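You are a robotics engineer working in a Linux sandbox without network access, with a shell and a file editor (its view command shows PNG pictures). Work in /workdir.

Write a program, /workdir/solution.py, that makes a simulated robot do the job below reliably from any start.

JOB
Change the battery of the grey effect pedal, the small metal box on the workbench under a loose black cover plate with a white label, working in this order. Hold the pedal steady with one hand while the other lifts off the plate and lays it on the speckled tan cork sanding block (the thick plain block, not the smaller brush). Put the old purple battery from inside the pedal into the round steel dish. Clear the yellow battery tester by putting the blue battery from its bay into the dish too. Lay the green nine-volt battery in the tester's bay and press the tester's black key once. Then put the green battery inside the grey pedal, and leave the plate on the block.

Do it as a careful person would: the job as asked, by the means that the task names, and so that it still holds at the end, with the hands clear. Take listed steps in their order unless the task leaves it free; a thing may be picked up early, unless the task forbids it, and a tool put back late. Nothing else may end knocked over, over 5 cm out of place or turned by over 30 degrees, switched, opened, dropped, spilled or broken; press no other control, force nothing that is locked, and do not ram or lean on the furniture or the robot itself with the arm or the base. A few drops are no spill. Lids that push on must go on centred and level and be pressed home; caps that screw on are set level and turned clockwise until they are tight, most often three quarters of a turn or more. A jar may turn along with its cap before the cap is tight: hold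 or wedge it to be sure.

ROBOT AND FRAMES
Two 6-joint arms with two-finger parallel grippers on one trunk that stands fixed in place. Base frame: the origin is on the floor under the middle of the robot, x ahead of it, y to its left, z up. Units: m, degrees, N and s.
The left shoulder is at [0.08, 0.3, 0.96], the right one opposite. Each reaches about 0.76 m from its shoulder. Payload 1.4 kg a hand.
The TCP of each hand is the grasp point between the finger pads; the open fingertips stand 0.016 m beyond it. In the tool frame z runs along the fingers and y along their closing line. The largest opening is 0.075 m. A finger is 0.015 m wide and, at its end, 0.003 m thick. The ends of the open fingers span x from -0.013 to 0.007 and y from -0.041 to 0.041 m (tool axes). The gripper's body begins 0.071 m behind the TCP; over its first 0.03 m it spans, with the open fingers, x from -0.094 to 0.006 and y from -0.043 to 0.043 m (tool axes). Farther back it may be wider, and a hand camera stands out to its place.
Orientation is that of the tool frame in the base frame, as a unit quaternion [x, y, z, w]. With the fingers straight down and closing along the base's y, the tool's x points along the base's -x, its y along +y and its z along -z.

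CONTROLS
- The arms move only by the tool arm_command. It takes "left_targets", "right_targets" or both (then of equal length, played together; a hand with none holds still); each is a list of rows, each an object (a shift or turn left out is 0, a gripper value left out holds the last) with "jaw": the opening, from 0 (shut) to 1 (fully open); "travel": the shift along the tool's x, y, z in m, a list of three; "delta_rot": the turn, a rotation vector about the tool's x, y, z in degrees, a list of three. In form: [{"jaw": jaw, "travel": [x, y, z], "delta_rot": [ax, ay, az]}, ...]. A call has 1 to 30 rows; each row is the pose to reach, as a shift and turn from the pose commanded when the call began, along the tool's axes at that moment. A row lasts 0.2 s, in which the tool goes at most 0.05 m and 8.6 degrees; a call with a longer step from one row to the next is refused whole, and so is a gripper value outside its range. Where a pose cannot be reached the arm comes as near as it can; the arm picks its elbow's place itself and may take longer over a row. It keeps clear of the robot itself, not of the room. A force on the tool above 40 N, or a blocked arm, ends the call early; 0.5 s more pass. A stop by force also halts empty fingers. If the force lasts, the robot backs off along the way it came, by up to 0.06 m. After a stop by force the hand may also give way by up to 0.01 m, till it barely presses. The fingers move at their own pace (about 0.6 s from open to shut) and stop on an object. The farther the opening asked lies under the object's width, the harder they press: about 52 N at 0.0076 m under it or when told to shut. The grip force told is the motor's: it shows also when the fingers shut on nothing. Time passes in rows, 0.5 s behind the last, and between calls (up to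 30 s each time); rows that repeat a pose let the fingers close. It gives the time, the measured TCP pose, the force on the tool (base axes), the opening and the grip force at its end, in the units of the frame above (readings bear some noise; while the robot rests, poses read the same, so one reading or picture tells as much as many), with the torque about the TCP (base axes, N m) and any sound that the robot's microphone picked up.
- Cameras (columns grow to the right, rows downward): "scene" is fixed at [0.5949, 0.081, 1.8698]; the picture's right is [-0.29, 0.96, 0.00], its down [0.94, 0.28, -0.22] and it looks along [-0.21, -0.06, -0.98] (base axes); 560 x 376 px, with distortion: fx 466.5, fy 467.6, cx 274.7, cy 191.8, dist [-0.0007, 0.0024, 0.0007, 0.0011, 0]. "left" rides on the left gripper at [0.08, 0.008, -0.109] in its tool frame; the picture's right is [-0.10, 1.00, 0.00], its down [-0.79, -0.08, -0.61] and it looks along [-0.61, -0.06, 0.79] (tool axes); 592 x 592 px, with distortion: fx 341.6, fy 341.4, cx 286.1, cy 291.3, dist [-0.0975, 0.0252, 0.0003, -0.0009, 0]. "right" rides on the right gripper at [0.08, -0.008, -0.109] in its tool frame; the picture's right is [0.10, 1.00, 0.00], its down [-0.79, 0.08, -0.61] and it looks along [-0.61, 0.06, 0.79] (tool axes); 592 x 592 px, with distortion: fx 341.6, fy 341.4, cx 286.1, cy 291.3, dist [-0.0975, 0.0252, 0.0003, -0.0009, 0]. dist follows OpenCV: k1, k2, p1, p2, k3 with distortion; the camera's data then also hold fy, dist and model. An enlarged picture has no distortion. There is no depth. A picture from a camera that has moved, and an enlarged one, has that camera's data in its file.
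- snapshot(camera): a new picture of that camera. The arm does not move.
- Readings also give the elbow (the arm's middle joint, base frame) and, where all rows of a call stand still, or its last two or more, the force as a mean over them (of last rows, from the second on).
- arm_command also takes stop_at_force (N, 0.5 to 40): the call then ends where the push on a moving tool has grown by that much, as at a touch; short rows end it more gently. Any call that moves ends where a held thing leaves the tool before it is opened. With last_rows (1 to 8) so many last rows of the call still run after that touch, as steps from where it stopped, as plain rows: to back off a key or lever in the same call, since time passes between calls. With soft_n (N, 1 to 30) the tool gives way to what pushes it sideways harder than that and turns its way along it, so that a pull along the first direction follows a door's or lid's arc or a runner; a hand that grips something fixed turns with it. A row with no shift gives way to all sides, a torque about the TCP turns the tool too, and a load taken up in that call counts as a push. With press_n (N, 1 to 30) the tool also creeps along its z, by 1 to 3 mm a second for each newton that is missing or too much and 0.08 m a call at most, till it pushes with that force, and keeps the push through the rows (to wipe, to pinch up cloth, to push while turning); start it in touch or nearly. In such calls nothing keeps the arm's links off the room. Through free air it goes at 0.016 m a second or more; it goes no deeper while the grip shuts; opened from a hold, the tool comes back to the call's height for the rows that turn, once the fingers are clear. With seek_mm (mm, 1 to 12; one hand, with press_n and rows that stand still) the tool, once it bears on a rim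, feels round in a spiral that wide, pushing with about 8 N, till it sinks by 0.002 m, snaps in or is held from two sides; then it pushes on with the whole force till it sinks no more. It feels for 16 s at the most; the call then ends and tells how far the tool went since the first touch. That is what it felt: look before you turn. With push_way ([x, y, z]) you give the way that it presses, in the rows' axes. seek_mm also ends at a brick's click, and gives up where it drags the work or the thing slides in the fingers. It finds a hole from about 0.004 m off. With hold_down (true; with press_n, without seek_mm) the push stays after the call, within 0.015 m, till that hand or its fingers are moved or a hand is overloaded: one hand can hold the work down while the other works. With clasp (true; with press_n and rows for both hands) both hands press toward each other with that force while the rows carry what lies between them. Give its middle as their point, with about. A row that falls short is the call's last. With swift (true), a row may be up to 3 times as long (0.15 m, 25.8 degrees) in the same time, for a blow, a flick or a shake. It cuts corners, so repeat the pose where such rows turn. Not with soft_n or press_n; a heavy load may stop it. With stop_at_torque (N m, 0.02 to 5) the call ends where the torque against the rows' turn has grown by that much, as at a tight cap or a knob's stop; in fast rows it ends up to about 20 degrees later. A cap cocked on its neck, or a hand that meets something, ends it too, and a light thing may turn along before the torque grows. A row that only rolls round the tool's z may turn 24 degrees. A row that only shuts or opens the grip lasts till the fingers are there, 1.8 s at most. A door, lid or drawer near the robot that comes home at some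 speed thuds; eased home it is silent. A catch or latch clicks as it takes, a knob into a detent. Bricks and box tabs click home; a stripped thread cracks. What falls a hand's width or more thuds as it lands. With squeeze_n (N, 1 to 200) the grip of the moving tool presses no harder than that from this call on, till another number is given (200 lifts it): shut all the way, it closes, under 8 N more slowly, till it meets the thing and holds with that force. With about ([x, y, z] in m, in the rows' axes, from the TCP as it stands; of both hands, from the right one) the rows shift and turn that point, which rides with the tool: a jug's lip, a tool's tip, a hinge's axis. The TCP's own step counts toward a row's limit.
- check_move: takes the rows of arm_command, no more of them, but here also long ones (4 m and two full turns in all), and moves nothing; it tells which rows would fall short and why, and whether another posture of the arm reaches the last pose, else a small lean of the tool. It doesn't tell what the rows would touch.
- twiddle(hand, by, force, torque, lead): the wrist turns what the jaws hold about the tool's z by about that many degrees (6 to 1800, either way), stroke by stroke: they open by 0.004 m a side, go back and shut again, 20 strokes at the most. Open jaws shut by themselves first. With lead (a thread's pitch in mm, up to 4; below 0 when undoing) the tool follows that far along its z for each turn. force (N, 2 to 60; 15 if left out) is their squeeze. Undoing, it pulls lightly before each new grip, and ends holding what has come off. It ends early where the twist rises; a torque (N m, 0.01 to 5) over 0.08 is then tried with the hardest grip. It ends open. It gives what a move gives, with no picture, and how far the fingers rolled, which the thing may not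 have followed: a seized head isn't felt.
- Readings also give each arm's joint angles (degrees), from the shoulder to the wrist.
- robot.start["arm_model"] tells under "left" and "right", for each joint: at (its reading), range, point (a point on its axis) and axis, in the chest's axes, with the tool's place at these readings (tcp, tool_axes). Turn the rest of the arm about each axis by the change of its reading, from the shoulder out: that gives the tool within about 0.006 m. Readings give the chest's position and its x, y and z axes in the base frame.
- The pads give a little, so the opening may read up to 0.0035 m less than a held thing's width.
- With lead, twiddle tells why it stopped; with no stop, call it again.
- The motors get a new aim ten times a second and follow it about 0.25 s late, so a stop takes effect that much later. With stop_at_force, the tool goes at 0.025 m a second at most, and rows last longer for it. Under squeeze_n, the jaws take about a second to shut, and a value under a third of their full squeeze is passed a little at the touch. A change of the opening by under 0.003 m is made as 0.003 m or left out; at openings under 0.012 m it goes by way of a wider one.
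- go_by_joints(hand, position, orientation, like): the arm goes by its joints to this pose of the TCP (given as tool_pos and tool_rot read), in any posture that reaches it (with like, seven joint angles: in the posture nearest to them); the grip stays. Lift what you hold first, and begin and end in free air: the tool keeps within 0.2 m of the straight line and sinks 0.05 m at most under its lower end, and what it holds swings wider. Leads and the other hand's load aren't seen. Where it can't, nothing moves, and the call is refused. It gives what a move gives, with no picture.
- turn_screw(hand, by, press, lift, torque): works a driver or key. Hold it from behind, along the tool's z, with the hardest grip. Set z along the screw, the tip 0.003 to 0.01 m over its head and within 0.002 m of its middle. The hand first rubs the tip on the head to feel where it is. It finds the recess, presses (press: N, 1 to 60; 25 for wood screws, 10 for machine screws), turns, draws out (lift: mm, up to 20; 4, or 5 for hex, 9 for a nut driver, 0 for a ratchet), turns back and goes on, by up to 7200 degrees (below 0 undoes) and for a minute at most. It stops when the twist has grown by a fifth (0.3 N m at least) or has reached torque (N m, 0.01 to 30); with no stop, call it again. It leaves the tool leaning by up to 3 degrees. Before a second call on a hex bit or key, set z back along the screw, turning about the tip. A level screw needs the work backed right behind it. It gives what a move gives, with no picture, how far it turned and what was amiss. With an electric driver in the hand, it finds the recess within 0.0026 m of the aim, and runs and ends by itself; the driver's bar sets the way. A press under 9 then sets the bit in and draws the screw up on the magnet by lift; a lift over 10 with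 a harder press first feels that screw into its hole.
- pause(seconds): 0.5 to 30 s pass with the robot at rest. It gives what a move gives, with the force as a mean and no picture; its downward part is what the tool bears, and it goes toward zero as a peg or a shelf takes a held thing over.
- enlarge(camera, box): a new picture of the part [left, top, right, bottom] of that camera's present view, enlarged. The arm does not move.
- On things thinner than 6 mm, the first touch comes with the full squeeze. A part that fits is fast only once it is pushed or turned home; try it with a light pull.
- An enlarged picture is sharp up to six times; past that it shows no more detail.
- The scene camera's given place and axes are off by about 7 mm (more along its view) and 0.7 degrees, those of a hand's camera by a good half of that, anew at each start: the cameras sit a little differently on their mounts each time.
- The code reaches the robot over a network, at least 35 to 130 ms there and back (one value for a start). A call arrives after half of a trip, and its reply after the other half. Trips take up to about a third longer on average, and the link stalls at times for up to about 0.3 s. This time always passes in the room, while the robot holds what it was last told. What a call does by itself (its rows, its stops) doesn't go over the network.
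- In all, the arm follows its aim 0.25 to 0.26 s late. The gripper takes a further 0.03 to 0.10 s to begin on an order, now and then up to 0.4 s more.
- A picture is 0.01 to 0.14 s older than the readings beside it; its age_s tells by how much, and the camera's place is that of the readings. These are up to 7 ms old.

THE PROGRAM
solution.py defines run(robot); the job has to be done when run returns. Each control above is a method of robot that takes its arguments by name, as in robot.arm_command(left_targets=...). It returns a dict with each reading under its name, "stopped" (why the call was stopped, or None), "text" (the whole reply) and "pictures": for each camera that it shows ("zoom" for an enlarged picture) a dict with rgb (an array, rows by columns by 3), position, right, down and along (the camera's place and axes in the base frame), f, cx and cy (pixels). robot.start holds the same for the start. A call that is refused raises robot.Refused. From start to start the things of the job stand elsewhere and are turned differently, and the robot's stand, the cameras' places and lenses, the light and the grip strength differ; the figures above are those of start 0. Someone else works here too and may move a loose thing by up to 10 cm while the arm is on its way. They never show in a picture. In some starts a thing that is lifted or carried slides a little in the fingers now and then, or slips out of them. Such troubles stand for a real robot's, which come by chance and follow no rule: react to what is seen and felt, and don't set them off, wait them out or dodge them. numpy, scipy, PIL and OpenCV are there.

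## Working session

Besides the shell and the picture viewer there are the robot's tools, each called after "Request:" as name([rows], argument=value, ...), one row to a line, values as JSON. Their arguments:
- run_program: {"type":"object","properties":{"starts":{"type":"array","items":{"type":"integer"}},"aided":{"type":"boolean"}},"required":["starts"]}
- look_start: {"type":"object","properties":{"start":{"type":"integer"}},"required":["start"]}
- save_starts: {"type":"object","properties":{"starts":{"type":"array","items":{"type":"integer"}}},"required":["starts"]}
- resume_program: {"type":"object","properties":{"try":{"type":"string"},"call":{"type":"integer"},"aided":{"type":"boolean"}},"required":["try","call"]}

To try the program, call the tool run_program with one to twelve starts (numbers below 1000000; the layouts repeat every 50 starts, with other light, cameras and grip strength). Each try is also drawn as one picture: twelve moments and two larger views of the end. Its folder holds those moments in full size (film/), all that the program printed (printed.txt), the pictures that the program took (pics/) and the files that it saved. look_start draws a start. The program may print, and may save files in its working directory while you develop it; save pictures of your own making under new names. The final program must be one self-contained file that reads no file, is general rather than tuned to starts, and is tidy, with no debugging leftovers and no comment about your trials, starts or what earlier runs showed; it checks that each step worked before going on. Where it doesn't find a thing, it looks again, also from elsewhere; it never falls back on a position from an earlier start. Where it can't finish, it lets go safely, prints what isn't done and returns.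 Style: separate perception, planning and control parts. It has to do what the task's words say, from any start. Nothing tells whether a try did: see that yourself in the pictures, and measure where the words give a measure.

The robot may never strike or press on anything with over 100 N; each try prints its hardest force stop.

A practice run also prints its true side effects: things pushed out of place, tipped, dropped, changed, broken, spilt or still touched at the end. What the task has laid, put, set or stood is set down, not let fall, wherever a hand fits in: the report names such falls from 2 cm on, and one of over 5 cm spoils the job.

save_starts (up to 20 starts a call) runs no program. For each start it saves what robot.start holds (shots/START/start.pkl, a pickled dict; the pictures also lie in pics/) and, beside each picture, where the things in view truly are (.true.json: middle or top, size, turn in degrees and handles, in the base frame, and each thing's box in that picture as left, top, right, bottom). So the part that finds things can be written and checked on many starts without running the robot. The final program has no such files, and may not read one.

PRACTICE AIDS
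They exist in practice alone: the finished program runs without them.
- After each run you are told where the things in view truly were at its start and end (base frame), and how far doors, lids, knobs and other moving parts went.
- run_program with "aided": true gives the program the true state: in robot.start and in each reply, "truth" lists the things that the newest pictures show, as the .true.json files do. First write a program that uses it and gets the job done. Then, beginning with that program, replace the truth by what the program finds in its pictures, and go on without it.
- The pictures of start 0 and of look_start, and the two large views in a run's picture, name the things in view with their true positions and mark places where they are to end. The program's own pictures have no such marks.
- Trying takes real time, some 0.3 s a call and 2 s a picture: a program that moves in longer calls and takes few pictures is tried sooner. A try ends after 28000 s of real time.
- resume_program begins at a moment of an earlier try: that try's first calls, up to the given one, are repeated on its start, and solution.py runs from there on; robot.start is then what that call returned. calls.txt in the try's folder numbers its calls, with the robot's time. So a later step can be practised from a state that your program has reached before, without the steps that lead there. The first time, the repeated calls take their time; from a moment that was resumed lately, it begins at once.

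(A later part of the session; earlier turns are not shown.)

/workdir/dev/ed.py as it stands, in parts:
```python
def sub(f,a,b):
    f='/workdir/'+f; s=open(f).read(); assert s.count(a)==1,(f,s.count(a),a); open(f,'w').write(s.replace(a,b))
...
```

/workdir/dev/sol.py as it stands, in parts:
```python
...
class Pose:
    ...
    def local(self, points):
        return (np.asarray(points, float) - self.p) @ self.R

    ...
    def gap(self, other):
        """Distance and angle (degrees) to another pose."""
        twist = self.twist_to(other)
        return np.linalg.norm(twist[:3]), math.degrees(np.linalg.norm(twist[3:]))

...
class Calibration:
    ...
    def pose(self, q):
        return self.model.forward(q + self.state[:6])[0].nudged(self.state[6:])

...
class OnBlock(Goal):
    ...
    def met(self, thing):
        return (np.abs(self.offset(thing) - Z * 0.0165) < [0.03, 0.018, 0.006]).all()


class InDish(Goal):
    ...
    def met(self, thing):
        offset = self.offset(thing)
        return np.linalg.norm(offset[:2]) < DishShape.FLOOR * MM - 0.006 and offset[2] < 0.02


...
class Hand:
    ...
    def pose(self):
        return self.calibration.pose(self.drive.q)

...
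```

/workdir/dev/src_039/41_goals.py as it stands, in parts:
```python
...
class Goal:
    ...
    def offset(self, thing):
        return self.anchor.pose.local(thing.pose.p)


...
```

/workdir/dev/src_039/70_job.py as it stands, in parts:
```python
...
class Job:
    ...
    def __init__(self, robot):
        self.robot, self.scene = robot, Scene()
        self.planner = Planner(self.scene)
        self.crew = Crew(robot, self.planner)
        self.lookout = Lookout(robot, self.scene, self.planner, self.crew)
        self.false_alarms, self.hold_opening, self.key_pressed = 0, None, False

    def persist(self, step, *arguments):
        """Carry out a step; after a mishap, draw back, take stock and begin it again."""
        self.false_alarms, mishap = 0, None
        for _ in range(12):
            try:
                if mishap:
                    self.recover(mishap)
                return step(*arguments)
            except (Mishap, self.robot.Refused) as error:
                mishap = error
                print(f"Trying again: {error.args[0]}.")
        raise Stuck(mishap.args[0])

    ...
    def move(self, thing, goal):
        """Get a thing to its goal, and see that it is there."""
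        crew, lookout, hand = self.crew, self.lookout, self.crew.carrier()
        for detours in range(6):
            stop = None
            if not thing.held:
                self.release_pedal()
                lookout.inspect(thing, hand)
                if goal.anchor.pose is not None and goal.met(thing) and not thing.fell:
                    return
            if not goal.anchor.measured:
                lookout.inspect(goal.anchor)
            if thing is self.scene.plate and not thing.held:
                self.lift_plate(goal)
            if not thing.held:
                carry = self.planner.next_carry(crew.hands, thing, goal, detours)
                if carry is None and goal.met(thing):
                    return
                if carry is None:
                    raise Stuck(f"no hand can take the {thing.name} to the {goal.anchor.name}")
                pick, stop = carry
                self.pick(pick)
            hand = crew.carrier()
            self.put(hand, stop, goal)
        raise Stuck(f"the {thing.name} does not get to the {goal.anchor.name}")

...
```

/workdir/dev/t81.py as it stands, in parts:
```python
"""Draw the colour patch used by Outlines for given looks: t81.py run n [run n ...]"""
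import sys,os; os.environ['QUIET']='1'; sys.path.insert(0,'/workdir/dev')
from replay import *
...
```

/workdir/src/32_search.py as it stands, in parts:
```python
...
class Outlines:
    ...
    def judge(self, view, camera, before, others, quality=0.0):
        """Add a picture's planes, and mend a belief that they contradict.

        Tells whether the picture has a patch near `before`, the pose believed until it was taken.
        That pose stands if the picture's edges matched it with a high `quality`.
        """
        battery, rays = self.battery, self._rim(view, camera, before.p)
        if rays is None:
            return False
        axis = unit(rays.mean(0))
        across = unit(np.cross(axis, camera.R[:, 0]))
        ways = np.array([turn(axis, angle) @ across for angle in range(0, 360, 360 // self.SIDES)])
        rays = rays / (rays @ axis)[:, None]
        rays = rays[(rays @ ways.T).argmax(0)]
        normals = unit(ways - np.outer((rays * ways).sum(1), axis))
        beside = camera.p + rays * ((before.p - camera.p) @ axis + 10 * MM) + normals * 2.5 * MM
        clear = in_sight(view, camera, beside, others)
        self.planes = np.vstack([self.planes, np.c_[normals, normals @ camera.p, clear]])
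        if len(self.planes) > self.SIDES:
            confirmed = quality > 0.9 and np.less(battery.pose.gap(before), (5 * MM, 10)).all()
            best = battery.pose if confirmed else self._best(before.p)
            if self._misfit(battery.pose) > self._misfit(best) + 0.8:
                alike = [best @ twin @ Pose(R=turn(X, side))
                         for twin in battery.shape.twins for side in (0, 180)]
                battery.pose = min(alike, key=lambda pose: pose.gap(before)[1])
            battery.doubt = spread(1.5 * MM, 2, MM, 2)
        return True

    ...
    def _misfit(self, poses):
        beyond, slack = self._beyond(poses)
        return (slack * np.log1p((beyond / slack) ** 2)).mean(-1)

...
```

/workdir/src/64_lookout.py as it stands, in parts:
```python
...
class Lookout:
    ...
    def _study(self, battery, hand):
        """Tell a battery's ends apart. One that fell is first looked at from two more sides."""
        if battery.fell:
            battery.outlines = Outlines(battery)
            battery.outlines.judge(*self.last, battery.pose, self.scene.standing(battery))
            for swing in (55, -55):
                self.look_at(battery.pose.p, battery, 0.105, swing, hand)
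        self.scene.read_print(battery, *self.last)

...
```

View /workdir/view/a.png

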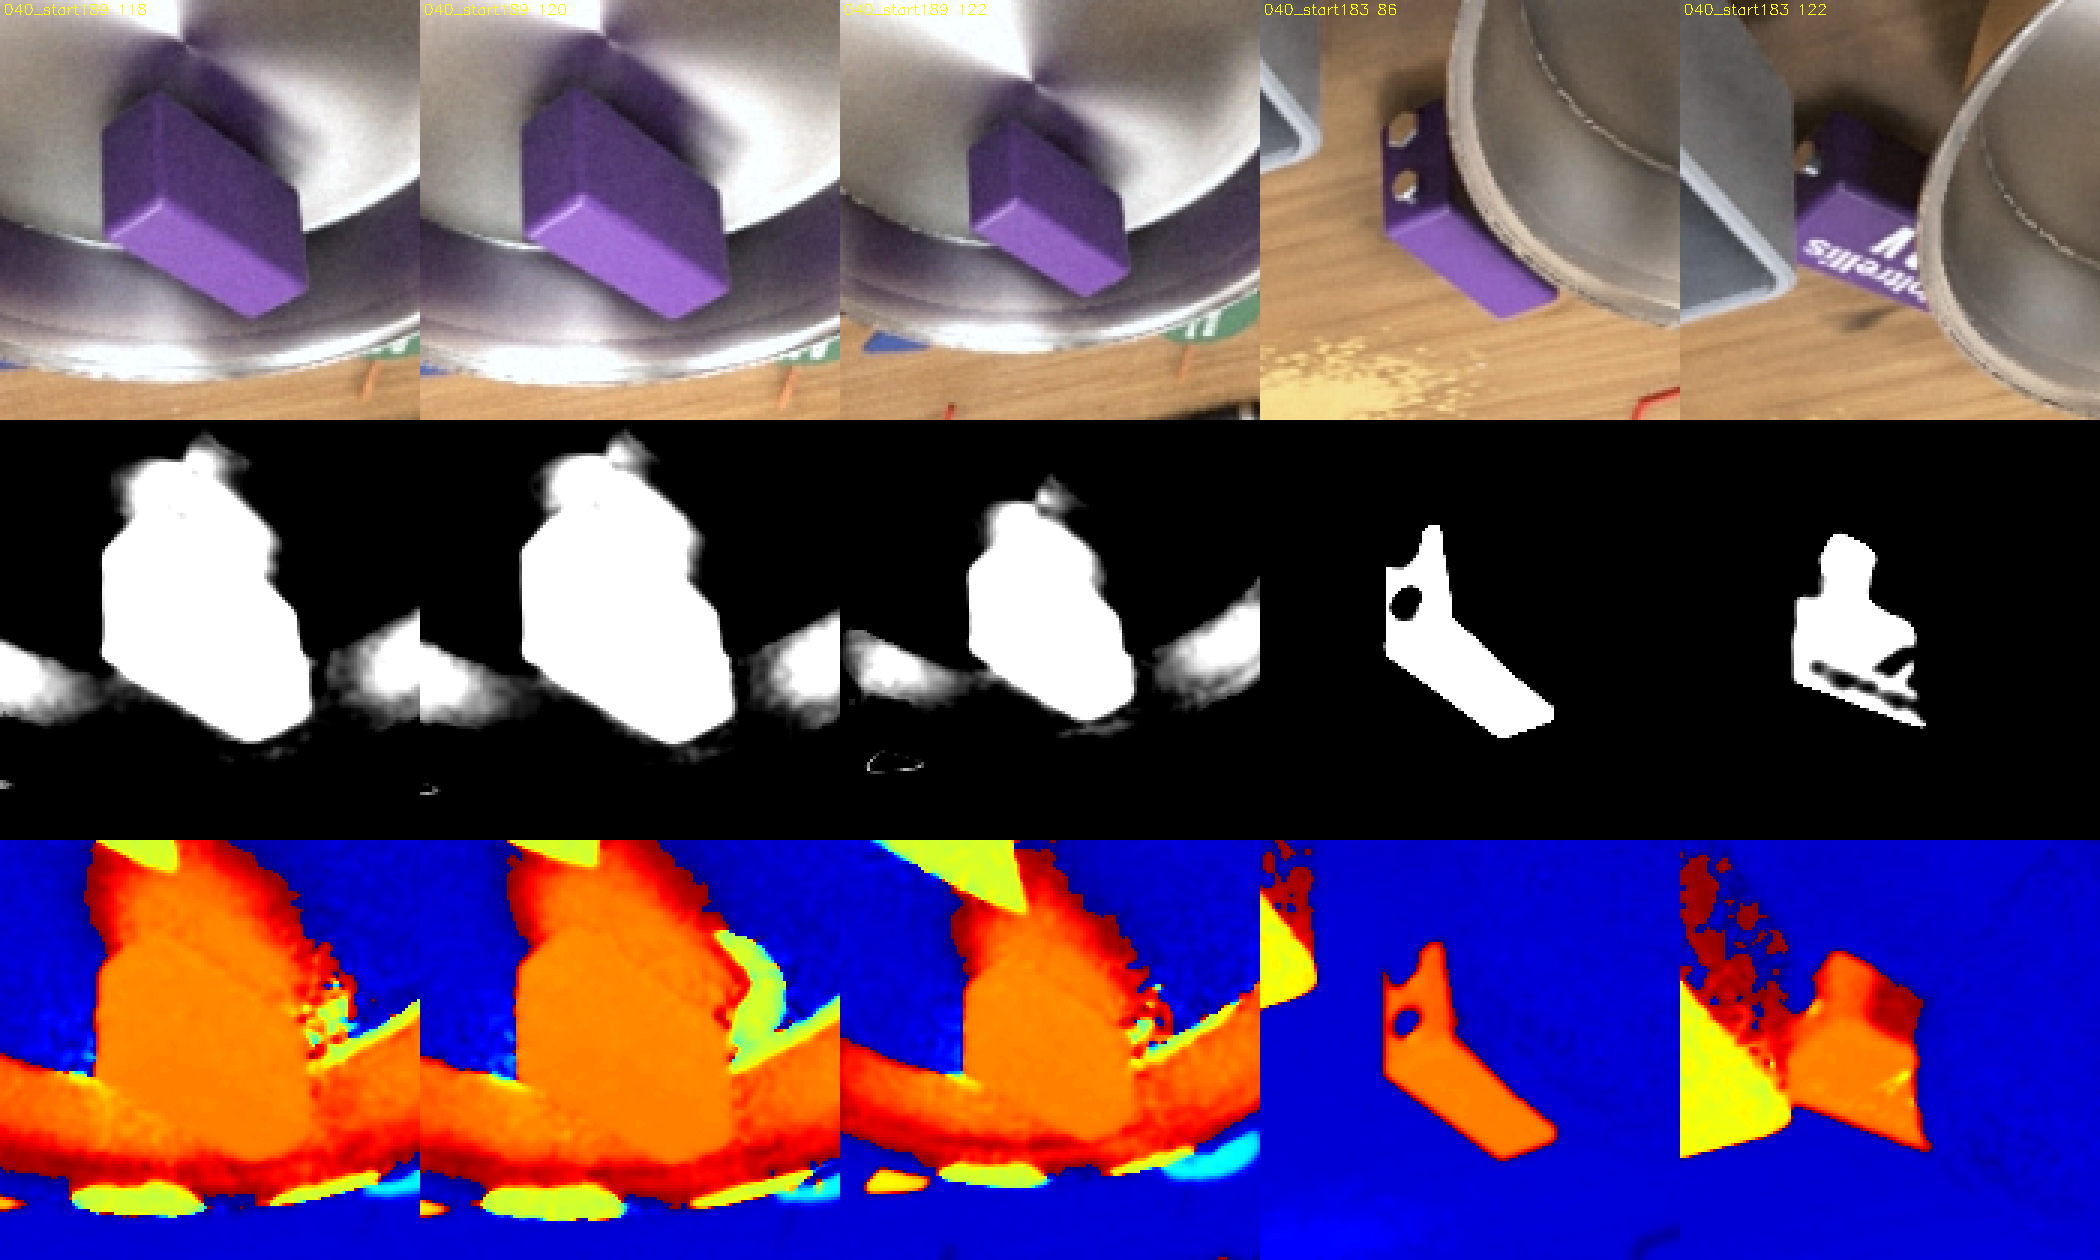

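```bash
cd /workdir; cat src/41_goals.py | sed -n 1,135p; grep -n "def dish_shape" -A22 src/20_shapes.py
```

```text
# ======================================================================================
# Planning: where things are to go
# ======================================================================================

class Goal:
    """Where a thing may be set down, in the frame of an anchor, and whether it is there.

    It may be let go tilted (degrees) or a little high (mm), at a cost; the fingers then open by
    one of `spares` (mm). `flat` asks for a thing that lies on its broad face.
    """

    tilts, drops, spares, tolerance, flat = (-16, -8, 8, 16), (0, 3, 6), (4, 10), 1.0 * MM, False

    def __init__(self, scene, anchor):
        self.scene, self.anchor, self._spots = scene, anchor, None

    def forget(self):
        self._spots = None

    def spots(self, thing):
        """Costs and poses of the thing at the moment of letting go."""
        if self._spots is None:
            costs, spots = [], []
            leans = [(0, 0), *itertools.product(self.tilts, (0, 1))]
            for (cost, rest), (tilt, axis) in itertools.product(self.rests(thing), leans):
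                spot = rest @ Pose(R=turn(upright(thing.at(rest))[0].R[:, axis], tilt))
                sunk = lowest(thing.shape.balls, rest) - lowest(thing.shape.balls, spot)
                costs += [cost + (tilt / 12) ** 2 + drop / 6 for drop in self.drops]
                spots += [spot.raised(sunk + drop * MM) for drop in self.drops]
            self._spots = np.array(costs), Pose.stack(spots)
        return self._spots

    @staticmethod
    def lying(thing, x, y, floor, yaw):
        """The thing with the same face up as now, and its length turned by `yaw`."""
        axes, half = upright(thing)
        length = axes.R[np.argmax(np.abs(axes.R[:, :2]) @ half[:2]), :2]
        yaw -= math.degrees(math.atan2(length[1], length[0]))
        return Pose((x, y, floor + half[2]), turn(Z, yaw)) @ axes.inverse()

    def crowding(self, thing, rest, room):
        """A cost that grows as the thing comes within `room` of others."""
        gap = clearance(thing.shape.balls, self.anchor.pose @ rest,
                        self.scene.standing(thing, self.anchor), room, floor=False)
        return 2 * (1 - gap / room) ** 2 if gap > 2 * MM else np.inf

    def offset(self, thing):
        return self.anchor.pose.local(thing.pose.p)


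class OnBlock(Goal):
    tilts, drops, tolerance = (-5, 5), (0,), 2.0 * MM

    def rests(self, thing):
        for yaw, x, y in itertools.product(range(0, 360, 30), (0, -10, 10), (0, -3, 3)):
            rest = self.lying(thing, x * MM, y * MM, self.anchor.shape.extent[2], yaw)
            cost = (yaw % 180 > 0) * 2.5 + abs(x) / 12 + abs(y) / 8
            cost += self.crowding(thing, rest, 0.01)
            if cost < np.inf:
                yield cost, rest

    def met(self, thing):
        return (np.abs(self.offset(thing) - Z * 0.0165) < [0.03, 0.018, 0.006]).all()


class InDish(Goal):
    drops, tolerance = (0,), 3 * MM

    def rests(self, thing):
        places = [(0, 0)] + [26 * MM * turn(Z, angle)[:2, 0] for angle in range(0, 360, 45)]
        for (x, y), yaw in itertools.product(places, range(0, 360, 30)):
            rest = self.lying(thing, x, y, DishShape.BOTTOM * MM, yaw)
            far = np.linalg.norm(rest(thing.shape.balls[:, :3])[:, :2], axis=1).max()
            cost = (max(0, 1 - (DishShape.FLOOR * MM - far) / 0.012) + 1.5 * (x == y == 0)
                    + self.crowding(thing, rest, 0.015))
            if cost < np.inf:
                yield cost, rest

    def met(self, thing):
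        offset = self.offset(thing)
        return np.linalg.norm(offset[:2]) < DishShape.FLOOR * MM - 0.006 and offset[2] < 0.02


class InBay(Goal):
    """Opened wider, the fingers would wedge between the bay's walls and take the tester along."""

    tilts, spares, flat = (-7, 7), (2.7,), True

    def rests(self, thing):
        """Best with the terminals toward the tester's contacts."""
        return [(0.0, self.lying(thing, *BAY, 0)), (9.0, self.lying(thing, *BAY, 180))]

    def met(self, thing):
        return (np.abs(self.offset(thing) - BAY - Z * 0.0085) < [0.007, 0.007, 0.003]).all()


class InPedal(Goal):
    flat = True

    def rests(self, thing):
        """Best the same way round as the old battery lay."""
        return [(cost + abs(skew) / 10, self.lying(thing, *COMPARTMENT, yaw + skew))
                for cost, yaw in ((0.0, -90), (1.0, 90)) for skew in (0, -10, 10, -20, 20)]

    def met(self, thing):
        return (np.abs(self.offset(thing) - Z * 0.002) < [0.05, 0.026, 0.008]).all()


class OnBench(Goal):
    """Bare places (cost, xy, yaw) at which to change the grip or the hand."""

    tilts, drops, tolerance = (-8, 8), (0,), 3 * MM

    def __init__(self, scene, places):
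        super().__init__(scene, Thing("bench", None, Pose(Z * BENCH)))
        self.places = places

    def rests(self, thing):
        for cost, xy, yaw in self.places:
            rest = self.lying(thing, *xy, 0, yaw)
            cost += self.crowding(thing, rest, 0.012)
            if cost < np.inf:
                yield cost, rest


class RolledFlat(OnBench):
    """Bare places at which to lay a thing that stands on a narrow face onto a broad one."""

    tilts = (-28, -14, 14, 28)

    def rests(self, thing):
        for side in (0, 180):
            yield from super().rests(thing.at(Pose(thing.pose.p, turn(X, side))))


249:def dish_shape():
250-    shape = DishShape(1).circle(0, 0, DishShape.TOP, DishShape.RIM + 0.5, "warm", 1)
251-    shape.patch("pale", 1, disc(72)).patch("pale", -1, disc(92), disc(78))
252-    return shape.box((-75, 75), (-75, 75), (-21, 21)).done()
253-
254-
255-def battery_shape(colour):
256-    """The terminals are at the +x end, the print on the +z face."""
257-    shape = Shape(colour=colour).outline((-24, 20.9), (-12.9, 12.9), (-8.6, 8.6), 2.0, colour, -1)
258-    shape.patch(colour, 1.3, within((-23, 20), (-12, 12)))
259-    shape.patch(colour, -1.3, within((-34, 31), (-23, 23)), within((-26, 23), (-15, 15)))
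260-    return shape.box((-24, 24), (-13, 13), (-8.5, 8.5)).done()
261-
262-
263-def fingers_shape(opening):
264-    """The outlines of both fingertips as the hand's camera sees them, in the tool frame."""
265-    shape = Shape()
266-    shape.STEP = 1.2
267-    for s in (1, -1):
268-        def at(x, y, z):
269-            return x, s * (opening / MM / 2 + y), z
270-        for a, b, side in ((at(6.5, 3.2, 13), at(6.5, 6.8, -12), s * Y),
271-                           (at(6.0, 0.3, 15.8), at(6.0, 2.5, 15.8), Z),
```

```bash
cd /workdir; python - <<'EOF'
import sys; sys.path.insert(0,'/workdir/dev')
from ed import sub
sub('src/64_lookout.py','''        """Tell a battery's ends apart. One that fell is first looked at from two more sides."""
        if battery.fell:
''','''        """Tell a battery's ends apart. One that fell is first looked at from two more sides.

        That is no use in the dish, which mirrors its colour.
        """
        dish = self.scene.dish
        if battery.fell and not (dish.pose is not None and InDish(self.scene, dish).met(battery)):
''')
sub('src/32_search.py','''            if self._misfit(battery.pose) > self._misfit(best) + 0.8:
''','''            if (self._misfit(battery.pose) > self._misfit(best) + 0.8
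                    and best.gap(before)[0] < 0.018):
''')
f='src/70_job.py'
sub(f,"        self.false_alarms, self.hold_opening, self.key_pressed = 0, None, False\n","        self.attempt, self.false_alarms, self.hold_opening, self.key_pressed = 0, 0, None, False\n")
sub(f,"        for _ in range(12):\n            try:\n                if mishap:","        for self.attempt in range(12):\n            try:\n                if mishap:")
sub(f,'''        """Get a thing to its goal, and see that it is there."""''','''        """Get a thing to its goal, and see that it is there.

        One that fell into its place is taken up and set down anew, unless that keeps failing.
        """''')
sub(f,'''                if goal.anchor.pose is not None and goal.met(thing) and not thing.fell:
                    return
''','''                thing.fell &= not (self.attempt > 5 and goal.met(thing))
                if goal.met(thing) and not thing.fell:
                    return
''')
EOF
grep -n "\.met(" src/*.py; grep -n "fell" src/*.py
```

```text
src/64_lookout.py:153:        if battery.fell and not (dish.pose is not None and InDish(self.scene, dish).met(battery)):
src/70_job.py:150:                thing.fell &= not (self.attempt > 5 and goal.met(thing))
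src/70_job.py:151:                if goal.met(thing) and not thing.fell:
src/70_job.py:159:                if carry is None and goal.met(thing):
src/70_job.py:221:        if not bay.met(green):
src/70_job.py:240:            if thing not in seen or not goal.met(thing):
src/30_vision.py:111:        self.held = self.handled = self.fell = False
src/34_scene.py:84:            if battery.fell and not battery.held:
src/64_lookout.py:148:        """Tell a battery's ends apart. One that fell is first looked at from two more sides.
src/64_lookout.py:153:        if battery.fell and not (dish.pose is not None and InDish(self.scene, dish).met(battery)):
src/70_job.py:31:            lost.pose, lost.fell = self.scene.settled(lost), True
src/70_job.py:67:        check(must_show=anchor.fell)
src/70_job.py:136:        thing.pose, thing.fell = self.scene.settled(thing), False
src/70_job.py:142:        One that fell into its place is taken up and set down anew, unless that keeps failing.
src/70_job.py:150:                thing.fell &= not (self.attempt > 5 and goal.met(thing))
src/70_job.py:151:                if goal.met(thing) and not thing.fell:
```

```bash
cd /workdir && cat src/41_goals.py && sed -n 130,200p src/70_job.py && sed -n 135,185p src/64_lookout.py
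```

```text
# ======================================================================================
# Planning: where things are to go
# ======================================================================================

class Goal:
    """Where a thing may be set down, in the frame of an anchor, and whether it is there.

    It may be let go tilted (degrees) or a little high (mm), at a cost; the fingers then open by
    one of `spares` (mm). `flat` asks for a thing that lies on its broad face.
    """

    tilts, drops, spares, tolerance, flat = (-16, -8, 8, 16), (0, 3, 6), (4, 10), 1.0 * MM, False

    def __init__(self, scene, anchor):
        self.scene, self.anchor, self._spots = scene, anchor, None

    def forget(self):
        self._spots = None

    def spots(self, thing):
        """Costs and poses of the thing at the moment of letting go."""
        if self._spots is None:
            costs, spots = [], []
            leans = [(0, 0), *itertools.product(self.tilts, (0, 1))]
            for (cost, rest), (tilt, axis) in itertools.product(self.rests(thing), leans):
                spot = rest @ Pose(R=turn(upright(thing.at(rest))[0].R[:, axis], tilt))
                sunk = lowest(thing.shape.balls, rest) - lowest(thing.shape.balls, spot)
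                costs += [cost + (tilt / 12) ** 2 + drop / 6 for drop in self.drops]
                spots += [spot.raised(sunk + drop * MM) for drop in self.drops]
            self._spots = np.array(costs), Pose.stack(spots)
        return self._spots

    @staticmethod
    def lying(thing, x, y, floor, yaw):
        """The thing with the same face up as now, and its length turned by `yaw`."""
        axes, half = upright(thing)
        length = axes.R[np.argmax(np.abs(axes.R[:, :2]) @ half[:2]), :2]
        yaw -= math.degrees(math.atan2(length[1], length[0]))
        return Pose((x, y, floor + half[2]), turn(Z, yaw)) @ axes.inverse()

    def crowding(self, thing, rest, room):
        """A cost that grows as the thing comes within `room` of others."""
        gap = clearance(thing.shape.balls, self.anchor.pose @ rest,
                        self.scene.standing(thing, self.anchor), room, floor=False)
        return 2 * (1 - gap / room) ** 2 if gap > 2 * MM else np.inf

    def offset(self, thing):
        return self.anchor.pose.local(thing.pose.p)


class OnBlock(Goal):
    tilts, drops, tolerance = (-5, 5), (0,), 2.0 * MM

    def rests(self, thing):
        for yaw, x, y in itertools.product(range(0, 360, 30), (0, -10, 10), (0, -3, 3)):
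            rest = self.lying(thing, x * MM, y * MM, self.anchor.shape.extent[2], yaw)
            cost = (yaw % 180 > 0) * 2.5 + abs(x) / 12 + abs(y) / 8
            cost += self.crowding(thing, rest, 0.01)
            if cost < np.inf:
                yield cost, rest

    def met(self, thing):
        return (np.abs(self.offset(thing) - Z * 0.0165) < [0.03, 0.018, 0.006]).all()


class InDish(Goal):
    drops, tolerance = (0,), 3 * MM

    def rests(self, thing):
        places = [(0, 0)] + [26 * MM * turn(Z, angle)[:2, 0] for angle in range(0, 360, 45)]
        for (x, y), yaw in itertools.product(places, range(0, 360, 30)):
            rest = self.lying(thing, x, y, DishShape.BOTTOM * MM, yaw)
            far = np.linalg.norm(rest(thing.shape.balls[:, :3])[:, :2], axis=1).max()
            cost = (max(0, 1 - (DishShape.FLOOR * MM - far) / 0.012) + 1.5 * (x == y == 0)
                    + self.crowding(thing, rest, 0.015))
            if cost < np.inf:
                yield cost, rest

    def met(self, thing):
        offset = self.offset(thing)
        return np.linalg.norm(offset[:2]) < DishShape.FLOOR * MM - 0.006 and offset[2] < 0.02


class InBay(Goal):
    """Opened wider, the fingers would wedge between the bay's walls and take the tester along."""

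    tilts, spares, flat = (-7, 7), (2.7,), True

    def rests(self, thing):
        """Best with the terminals toward the tester's contacts."""
        return [(0.0, self.lying(thing, *BAY, 0)), (9.0, self.lying(thing, *BAY, 180))]

    def met(self, thing):
        return (np.abs(self.offset(thing) - BAY - Z * 0.0085) < [0.007, 0.007, 0.003]).all()


class InPedal(Goal):
    flat = True

    def rests(self, thing):
        """Best the same way round as the old battery lay."""
        return [(cost + abs(skew) / 10, self.lying(thing, *COMPARTMENT, yaw + skew))
                for cost, yaw in ((0.0, -90), (1.0, 90)) for skew in (0, -10, 10, -20, 20)]

    def met(self, thing):
        return (np.abs(self.offset(thing) - Z * 0.002) < [0.05, 0.026, 0.008]).all()


class OnBench(Goal):
    """Bare places (cost, xy, yaw) at which to change the grip or the hand."""

    tilts, drops, tolerance = (-8, 8), (0,), 3 * MM

    def __init__(self, scene, places):
        super().__init__(scene, Thing("bench", None, Pose(Z * BENCH)))
        self.places = places

    def rests(self, thing):
        for cost, xy, yaw in self.places:
            rest = self.lying(thing, *xy, 0, yaw)
            cost += self.crowding(thing, rest, 0.012)
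            if cost < np.inf:
                yield cost, rest


class RolledFlat(OnBench):
    """Bare places at which to lay a thing that stands on a narrow face onto a broad one."""

    tilts = (-28, -14, 14, 28)

    def rests(self, thing):
        for side in (0, 180):
            yield from super().rests(thing.at(Pose(thing.pose.p, turn(X, side))))


        rest = move.anchor.pose @ spot
        drop = lowest(balls, rest) - self.scene.support(rest.p)
        self.approach(move, aim, stop.tolerance, self.planner.lift(thing, rest))
        if hand.lower(aim(hand.pose.R).p, 4 * MM * (drop < 2 * MM), 3 * MM) > 5.5 * MM:
            raise self.setback(hand, f"the {thing.name} meets something on its way down")
        hand.open(move.opening)
        thing.pose, thing.fell = self.scene.settled(thing), False
        self.crew.withdraw(hand)

    def move(self, thing, goal):
        """Get a thing to its goal, and see that it is there.

        One that fell into its place is taken up and set down anew, unless that keeps failing.
        """
        crew, lookout, hand = self.crew, self.lookout, self.crew.carrier()
        for detours in range(6):
            stop = None
            if not thing.held:
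                self.release_pedal()
                lookout.inspect(thing, hand)
                thing.fell &= not (self.attempt > 5 and goal.met(thing))
                if goal.met(thing) and not thing.fell:
                    return
            if not goal.anchor.measured:
                lookout.inspect(goal.anchor)
            if thing is self.scene.plate and not thing.held:
                self.lift_plate(goal)
            if not thing.held:
                carry = self.planner.next_carry(crew.hands, thing, goal, detours)
                if carry is None and goal.met(thing):
                    return
                if carry is None:
                    raise Stuck(f"no hand can take the {thing.name} to the {goal.anchor.name}")
                pick, stop = carry
                self.pick(pick)
            hand = crew.carrier()
            self.put(hand, stop, goal)
        raise Stuck(f"the {thing.name} does not get to the {goal.anchor.name}")

    def lift_plate(self, goal):
        """Hold the pedal and take the plate. Once that is off, it may be taken without a hold."""
        if not self.scene.pedal.measured:
            self.lookout.inspect(self.scene.pedal)
        pair = self.planner.hold_and_pick(self.crew.hands, goal)
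        if pair:
            self.hold_pedal(pair[0])
            self.pick(pair[1])
        elif self.scene.covered(self.scene.pedal):
            raise Stuck("the pedal cannot be held while its plate is lifted")

    def hold_pedal(self, move):
        """Pinch the pedal. Shut all the way on a corner, the fingers could wring it round."""
        crew, hand, pedal = self.crew, move.hand, move.anchor
        corner = abs(move.tool.R[1, 1]) > 0.2
        least, push = (9 * MM, 2.5 * MM) if corner else (0.0, 0.0)
        self.lookout.inspect(pedal, hand)
        hand.open(move.opening)
        self.approach(move, lambda: pedal.pose @ move.tool, 1.5 * MM, 16 * MM)
        if hand.lower((pedal.pose @ move.tool).p, push, 2.5 * MM - push / 2) > 4 * MM - push / 2:
            raise self.setback(hand, "the fingers do not get round the pedal's wall")
        hand.drive.jaws(least, 12)
        for thing in (pedal, self.scene.plate):
            thing.doubt = thing.doubt + ROUGH
        if not least + 1.3 * MM < hand.drive.opening < move.opening - 2 * MM:
            hand.open(move.opening)
            raise self.setback(hand, "the fingers missed the pedal's wall")
        crew.holder, self.hold_opening = hand, move.opening

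    def release_pedal(self):
        hand, self.crew.holder = self.crew.holder, None
        if hand is not None:
    def inspect(self, thing, hand=None):
        """Measure a thing from close by, seeking it all over the bench if need be."""
        for point, distance, swing in self._leads(thing):
            thing.trust, thing.outlines = 0.0, None
            if self.look_at(point, thing, distance, swing, hand):
                if (np.linalg.norm(thing.pose.p - point) < 0.04 and distance < 0.15
                        or self.look_at(thing.pose.p, thing, 0.105, 0.0, hand)):
                    if thing in self.scene.batteries:
                        self._study(thing, hand)
                    return
        raise Stuck(f"the {thing.name} cannot be found")

    def _study(self, battery, hand):
        """Tell a battery's ends apart. One that fell is first looked at from two more sides.

        That is no use in the dish, which mirrors its colour.
        """
        dish = self.scene.dish
        if battery.fell and not (dish.pose is not None and InDish(self.scene, dish).met(battery)):
            battery.outlines = Outlines(battery)
            battery.outlines.judge(*self.last, battery.pose, self.scene.standing(battery))
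            for swing in (55, -55):
                self.look_at(battery.pose.p, battery, 0.105, swing, hand)
        self.scene.read_print(battery, *self.last)

    def _leads(self, thing):
        """Points to look at, each with a distance and a swing of the hand."""
        if thing.pose is not None:
            yield thing.pose.p, 0.105, 0
            thing.doubt = thing.doubt + ROUGH
        self.survey()
        for distance, swing in ((0.105, 0), (0.13, 50), (0.09, -50)):
            if thing.pose is not None:
                yield thing.pose.p, distance, swing
        for swing, (x, y) in itertools.product((0, 45), self.SWEEP):
            yield np.array([x, y, BENCH]), 0.16, swing

    def get_ready(self):
        """Raise the hands, find the things from above, and calibrate each hand's camera."""
        crew = self.crew
        for hand in crew.hands:
            if hand.pose.p[2] < 0.98:
                hand.go(Pose((0.28, 0.3 * hand.sign, 1.0), lean(0, 4)), 0.12)
        self.survey()
        for hand in crew.hands:
            for x, y in ((0.46, 0.1), (0.5, 0.24), (0.46, 0.34)):
                backdrop = np.array([x, y * hand.sign, BENCH])
                crew.travel(hand, self.planner.viewpoint(hand, backdrop, 0.16))
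                if hand.calibrate_mount():
                    break
            self.look(hand)
```

```bash
cd /workdir && python3 - <<'E'
import sys
sys.path.insert(0,'/workdir/dev')
from ed import sub
sub('src/41_goals.py','''    def offset(self, thing):
        return self.anchor.pose.local(thing.pose.p)
''','''    def offset(self, thing):
        if self.anchor.pose is None:
            return np.full(3, np.inf)
        return self.anchor.pose.local(thing.pose.p)
''')
sub('src/64_lookout.py','''        dish = self.scene.dish
        if battery.fell and not (dish.pose is not None and InDish(self.scene, dish).met(battery)):
''','''        if battery.fell and not InDish(self.scene, self.scene.dish).met(battery):
''')
sub('src/70_job.py','''                thing.fell &= not (self.attempt > 5 and goal.met(thing))
                if goal.met(thing) and not thing.fell:
                    return
''','''                if goal.met(thing) and (not thing.fell or self.attempt > 5):
                    thing.fell = False
                    return
''')
E
cat src/70_job.py; awk 'length>100' src/*.py
```

```text
# ======================================================================================
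# Control: the job
# ======================================================================================

class Job:
    """The steps of the battery change; each checks its result and may be tried again."""

    def __init__(self, robot):
        self.robot, self.scene = robot, Scene()
        self.planner = Planner(self.scene)
        self.crew = Crew(robot, self.planner)
        self.lookout = Lookout(robot, self.scene, self.planner, self.crew)
        self.attempt, self.false_alarms, self.hold_opening, self.key_pressed = 0, 0, None, False

    def persist(self, step, *arguments):
        """Carry out a step; after a mishap, draw back, take stock and begin it again."""
        self.false_alarms, mishap = 0, None
        for self.attempt in range(12):
            try:
                if mishap:
                    self.recover(mishap)
                return step(*arguments)
            except (Mishap, self.robot.Refused) as error:
                mishap = error
                print(f"Trying again: {error.args[0]}.")
        raise Stuck(mishap.args[0])

    def recover(self, mishap):
        if isinstance(mishap, Slip):
            lost = mishap.args[1]
            lost.pose, lost.fell = self.scene.settled(lost), True
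        # What is in the way of a blocked hand may be the other one, so that goes first.
        blocked = isinstance(mishap, Blocked) and mishap.args[1]
        for hand in sorted(self.crew.free(), key=lambda hand: hand is blocked):
            self.crew.withdraw(hand)
            if blocked and hand.load is None:
                self.crew.park(hand)
        if isinstance(mishap, Misplaced):
            self.false_alarms += 1
            self.lookout.survey()

    def setback(self, hand, reason):
        """A mishap that speaks against the hand's present pose."""
        self.planner.setbacks.append(hand.pose)
        return Mishap(reason)

    def approach(self, move, aim, tolerance, last_gap):
        """Line the hand up over aim(), which is asked anew after each look.

        It looks from on high, from just over the things nearby, and from `last_gap` over the aim.
        """
        hand, anchor, planned = move.hand, move.anchor, aim()
        wanted = [anchor] * (anchor in self.scene.things)
        entry = max(last_gap, self.planner.headroom(planned, hand.tip_balls()))

        def check(must_show=False):
            seen = self.lookout.look(hand, *wanted)
            shift, angle = aim().gap(planned)
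            unseen = wanted and (not anchor.measured or must_show and anchor not in seen)
            if shift > 0.015 or angle > 10 or unseen and self.false_alarms < 3:
                self.planner.setbacks.append(planned)
                raise Misplaced(f"the {anchor.name} is not where it was")
            if clearance(hand.balls(), aim(), self.scene.standing(anchor), floor=False) < -4 * MM:
                raise Misplaced(f"something is in the way to the {anchor.name}")

        self.crew.travel(hand, hand.angles(planned.raised(entry)))
        check(must_show=anchor.fell)
        hand.follow([hand.angles(aim().raised(entry))], 0.06)
        for gap in (entry, last_gap) if entry > last_gap + 8 * MM else (entry,):
            if gap < entry:
                hand.lower(aim().raised(gap).p, slack=np.inf)
            for _ in range(5):
                check()
                if hand.steer(aim().raised(gap), tolerance):
                    break

    def pick(self, move):
        hand, thing = move.hand, move.anchor
        run_up = self.planner.run_up(move, self.crew.fixed())

        def aim():
            return thing.pose @ move.tool.shifted(run_up)

        hand.open(move.opening)
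        depth = thing.top - lowest(hand.tip_balls(), aim())
        spare = (move.opening - width_at(thing, move.tool)) / 2
        tolerance = 1.2 * MM if run_up.any() else float(np.clip(spare / 3, 0.6 * MM, 1.2 * MM))
        self.approach(move, aim, tolerance, depth + 6 * MM)
        short = hand.lower(aim().p, max(0.0, 7.5 * MM - depth), depth / 3)
        if short > max(0.55 * depth, 1.8 * MM) or run_up.any() and not self.slide_in(move, -run_up):
            thing.doubt = thing.doubt + TOUCHED
            raise self.setback(hand, f"the fingers do not get round the {thing.name}")
        lift = self.planner.lift(thing, thing.pose)
        if not hand.take(thing, 60):
            raise self.setback(hand, f"the {hand.side} hand has no clean grip on the {thing.name}")
        hand.rise(lift)

    def slide_in(self, move, way):
        """Step level along `way` till the fingers are round the thing; tells if they get there."""
        hand, thing, ahead = move.hand, move.anchor, move.anchor.pose.R @ unit(way)
        for _ in range(math.ceil(np.linalg.norm(way) / 0.007) + 4):
            self.lookout.look(hand, thing)
            goal = thing.pose @ move.tool
            rest = (goal.p - hand.pose.p) @ ahead
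            if rest < 3 * MM and (np.abs(hand.miss(goal)[[0, 2]]) < 4 * MM).all():
                return True
            hand.trim(goal.shifted(-ahead * rest), 0.8 * MM)
            hand.go(Pose(goal.p - ahead * max(0.0, rest - 8 * MM), hand.pose.R), 0.025, free=False)
            thing.doubt = thing.doubt + spread(1.5 * MM, 2, 0, 0)
        return False

    def put(self, hand, stop, goal):
        """Set the hand's load down at a stop on the way to the goal, or at the goal itself."""
        thing, balls = hand.load, hand.load.shape.balls
        self.lookout.look(hand)
        choice = self.planner.set_down(self.crew.free(), hand, stop, goal, self.crew.fixed())
        if choice is None:
            raise Stuck(f"there is no place for the {thing.name}")
        move, stop = choice
        spot = move.tool @ hand.grip.inverse()

        def aim(R=None):
            """The planned tool pose, shifted for how the load now sits in the fingers."""
            tool, wanted = move.anchor.pose @ move.tool, move.anchor.pose @ spot
            tool = Pose(tool.p, tool.R if R is None else R)
            actual = tool @ hand.grip.inverse()
            higher = lowest(balls, wanted) - lowest(balls, actual)
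            return tool.shifted([*(wanted.p - actual.p)[:2], higher])

        rest = move.anchor.pose @ spot
        drop = lowest(balls, rest) - self.scene.support(rest.p)
        self.approach(move, aim, stop.tolerance, self.planner.lift(thing, rest))
        if hand.lower(aim(hand.pose.R).p, 4 * MM * (drop < 2 * MM), 3 * MM) > 5.5 * MM:
            raise self.setback(hand, f"the {thing.name} meets something on its way down")
        hand.open(move.opening)
        thing.pose, thing.fell = self.scene.settled(thing), False
        self.crew.withdraw(hand)

    def move(self, thing, goal):
        """Get a thing to its goal, and see that it is there.

        One that fell into its place is taken up and set down anew, unless that keeps failing.
        """
        crew, lookout, hand = self.crew, self.lookout, self.crew.carrier()
        for detours in range(6):
            stop = None
            if not thing.held:
                self.release_pedal()
                lookout.inspect(thing, hand)
                if goal.met(thing) and (not thing.fell or self.attempt > 5):
                    thing.fell = False
                    return
            if not goal.anchor.measured:
                lookout.inspect(goal.anchor)
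            if thing is self.scene.plate and not thing.held:
                self.lift_plate(goal)
            if not thing.held:
                carry = self.planner.next_carry(crew.hands, thing, goal, detours)
                if carry is None and goal.met(thing):
                    return
                if carry is None:
                    raise Stuck(f"no hand can take the {thing.name} to the {goal.anchor.name}")
                pick, stop = carry
                self.pick(pick)
            hand = crew.carrier()
            self.put(hand, stop, goal)
        raise Stuck(f"the {thing.name} does not get to the {goal.anchor.name}")

    def lift_plate(self, goal):
        """Hold the pedal and take the plate. Once that is off, it may be taken without a hold."""
        if not self.scene.pedal.measured:
            self.lookout.inspect(self.scene.pedal)
        pair = self.planner.hold_and_pick(self.crew.hands, goal)
        if pair:
            self.hold_pedal(pair[0])
            self.pick(pair[1])
        elif self.scene.covered(self.scene.pedal):
            raise Stuck("the pedal cannot be held while its plate is lifted")

    def hold_pedal(self, move):
        """Pinch the pedal. Shut all the way on a corner, the fingers could wring it round."""
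        crew, hand, pedal = self.crew, move.hand, move.anchor
        corner = abs(move.tool.R[1, 1]) > 0.2
        least, push = (9 * MM, 2.5 * MM) if corner else (0.0, 0.0)
        self.lookout.inspect(pedal, hand)
        hand.open(move.opening)
        self.approach(move, lambda: pedal.pose @ move.tool, 1.5 * MM, 16 * MM)
        if hand.lower((pedal.pose @ move.tool).p, push, 2.5 * MM - push / 2) > 4 * MM - push / 2:
            raise self.setback(hand, "the fingers do not get round the pedal's wall")
        hand.drive.jaws(least, 12)
        for thing in (pedal, self.scene.plate):
            thing.doubt = thing.doubt + ROUGH
        if not least + 1.3 * MM < hand.drive.opening < move.opening - 2 * MM:
            hand.open(move.opening)
            raise self.setback(hand, "the fingers missed the pedal's wall")
        crew.holder, self.hold_opening = hand, move.opening

    def release_pedal(self):
        hand, self.crew.holder = self.crew.holder, None
        if hand is not None:
            hand.open(self.hold_opening)
            self.scene.pedal.doubt = ROUGH
            self.crew.withdraw(hand)

    def test_battery(self):
        """Lay the green battery in the bay and press the key; its click tells that it went down."""
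        tester, green = self.scene.tester, self.scene.green
        if self.key_pressed:
            return
        bay = InBay(self.scene, tester)
        self.move(green, bay)
        if green.trust < 0.88:
            # From one side alone, a battery that leans on the bay's wall can pass for a level one.
            self.lookout.look_at(green.pose.p, green, 0.105, 55)
        move = min(map(self.planner.press, self.crew.hands), key=cost_of)
        if move is None:
            raise Stuck("no hand reaches the tester's key")
        hand = move.hand
        hand.open(0.0)
        self.approach(move, lambda: tester.pose @ move.tool, 1.2 * MM, 9 * MM)
        if not bay.met(green):
            raise Misplaced("the green battery is no longer in the bay")
        hand.drive.sounds.clear()
        try:
            for push in (12 * MM, 24 * MM):
                if not any("click" in sound for sound in hand.drive.sounds):
                    hand.lower((tester.pose @ move.tool).p, push, np.inf)
            pressed_at = hand.pose
            hand.rise(0.02)
        finally:
            self.key_pressed = any("click" in sound for sound in hand.drive.sounds)
        if not self.key_pressed:
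            self.planner.setbacks.append(pressed_at)
            raise Mishap("the key did not click")

    def review(self, goals):
        """See from above that all is where it was put, and mend what is not."""
        seen = self.lookout.survey()
        for thing, goal in goals:
            if thing not in seen or not goal.met(thing):
                self.move(thing, goal)

    def clear_hands(self):
        """Set down whatever is held, let go of the pedal and draw the hands back."""
        carrier = self.crew.carrier()
        if carrier:
            try:
                self.put(carrier, None, OnBench(self.scene, self.planner.stops(carrier.pose.p)))
            except (Mishap, Stuck):
                if carrier.load is not None:
                    self.put_down_here(carrier)
        self.release_pedal()
        self.crew.park(*self.crew.idle())

    def put_down_here(self, hand):
        gap = lowest(hand.balls(), hand.pose) - self.scene.support(hand.load.pose.p)
        hand.lower(hand.pose.p - Z * gap, push=6 * MM)
        hand.open(min(OPENING, hand.drive.opening + 8 * MM))
        self.crew.withdraw(hand)

    def steps(self):
        """What is to be done, in its order: (words, method, arguments)."""
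        scene = self.scene
        goals = [(scene.plate, OnBlock(scene, scene.block)),
                 (scene.purple, InDish(scene, scene.dish)),
                 (scene.blue, InDish(scene, scene.dish)),
                 (scene.green, InPedal(scene, scene.pedal))]
        return [("look over the bench", self.lookout.get_ready, ()),
                ("hold the pedal and lay its plate on the block", self.move, goals[0]),
                ("put the purple battery into the dish", self.move, goals[1]),
                ("put the blue battery into the dish", self.move, goals[2]),
                ("test the green battery", self.test_battery, ()),
                ("put the green battery into the pedal", self.move, goals[3]),
                ("check the result", self.review, (goals,))]

    def run(self):
        to_do = self.steps()
        try:
            while to_do:
                self.persist(to_do[0][1], *to_do[0][2])
                to_do.pop(0)
        except Exception as reason:  # Whatever stops the job, the hands are to let go safely.
            print(f"Stopping: {reason}.")
        try:
            self.persist(self.clear_hands)
        except Stuck:
            to_do.append(("draw the hands back",))
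        left_over = "; ".join(step[0] for step in to_do)
        print(f"Not done: {left_over}." if to_do else "The battery is changed.")


def run(robot):
    Job(robot).run()
```

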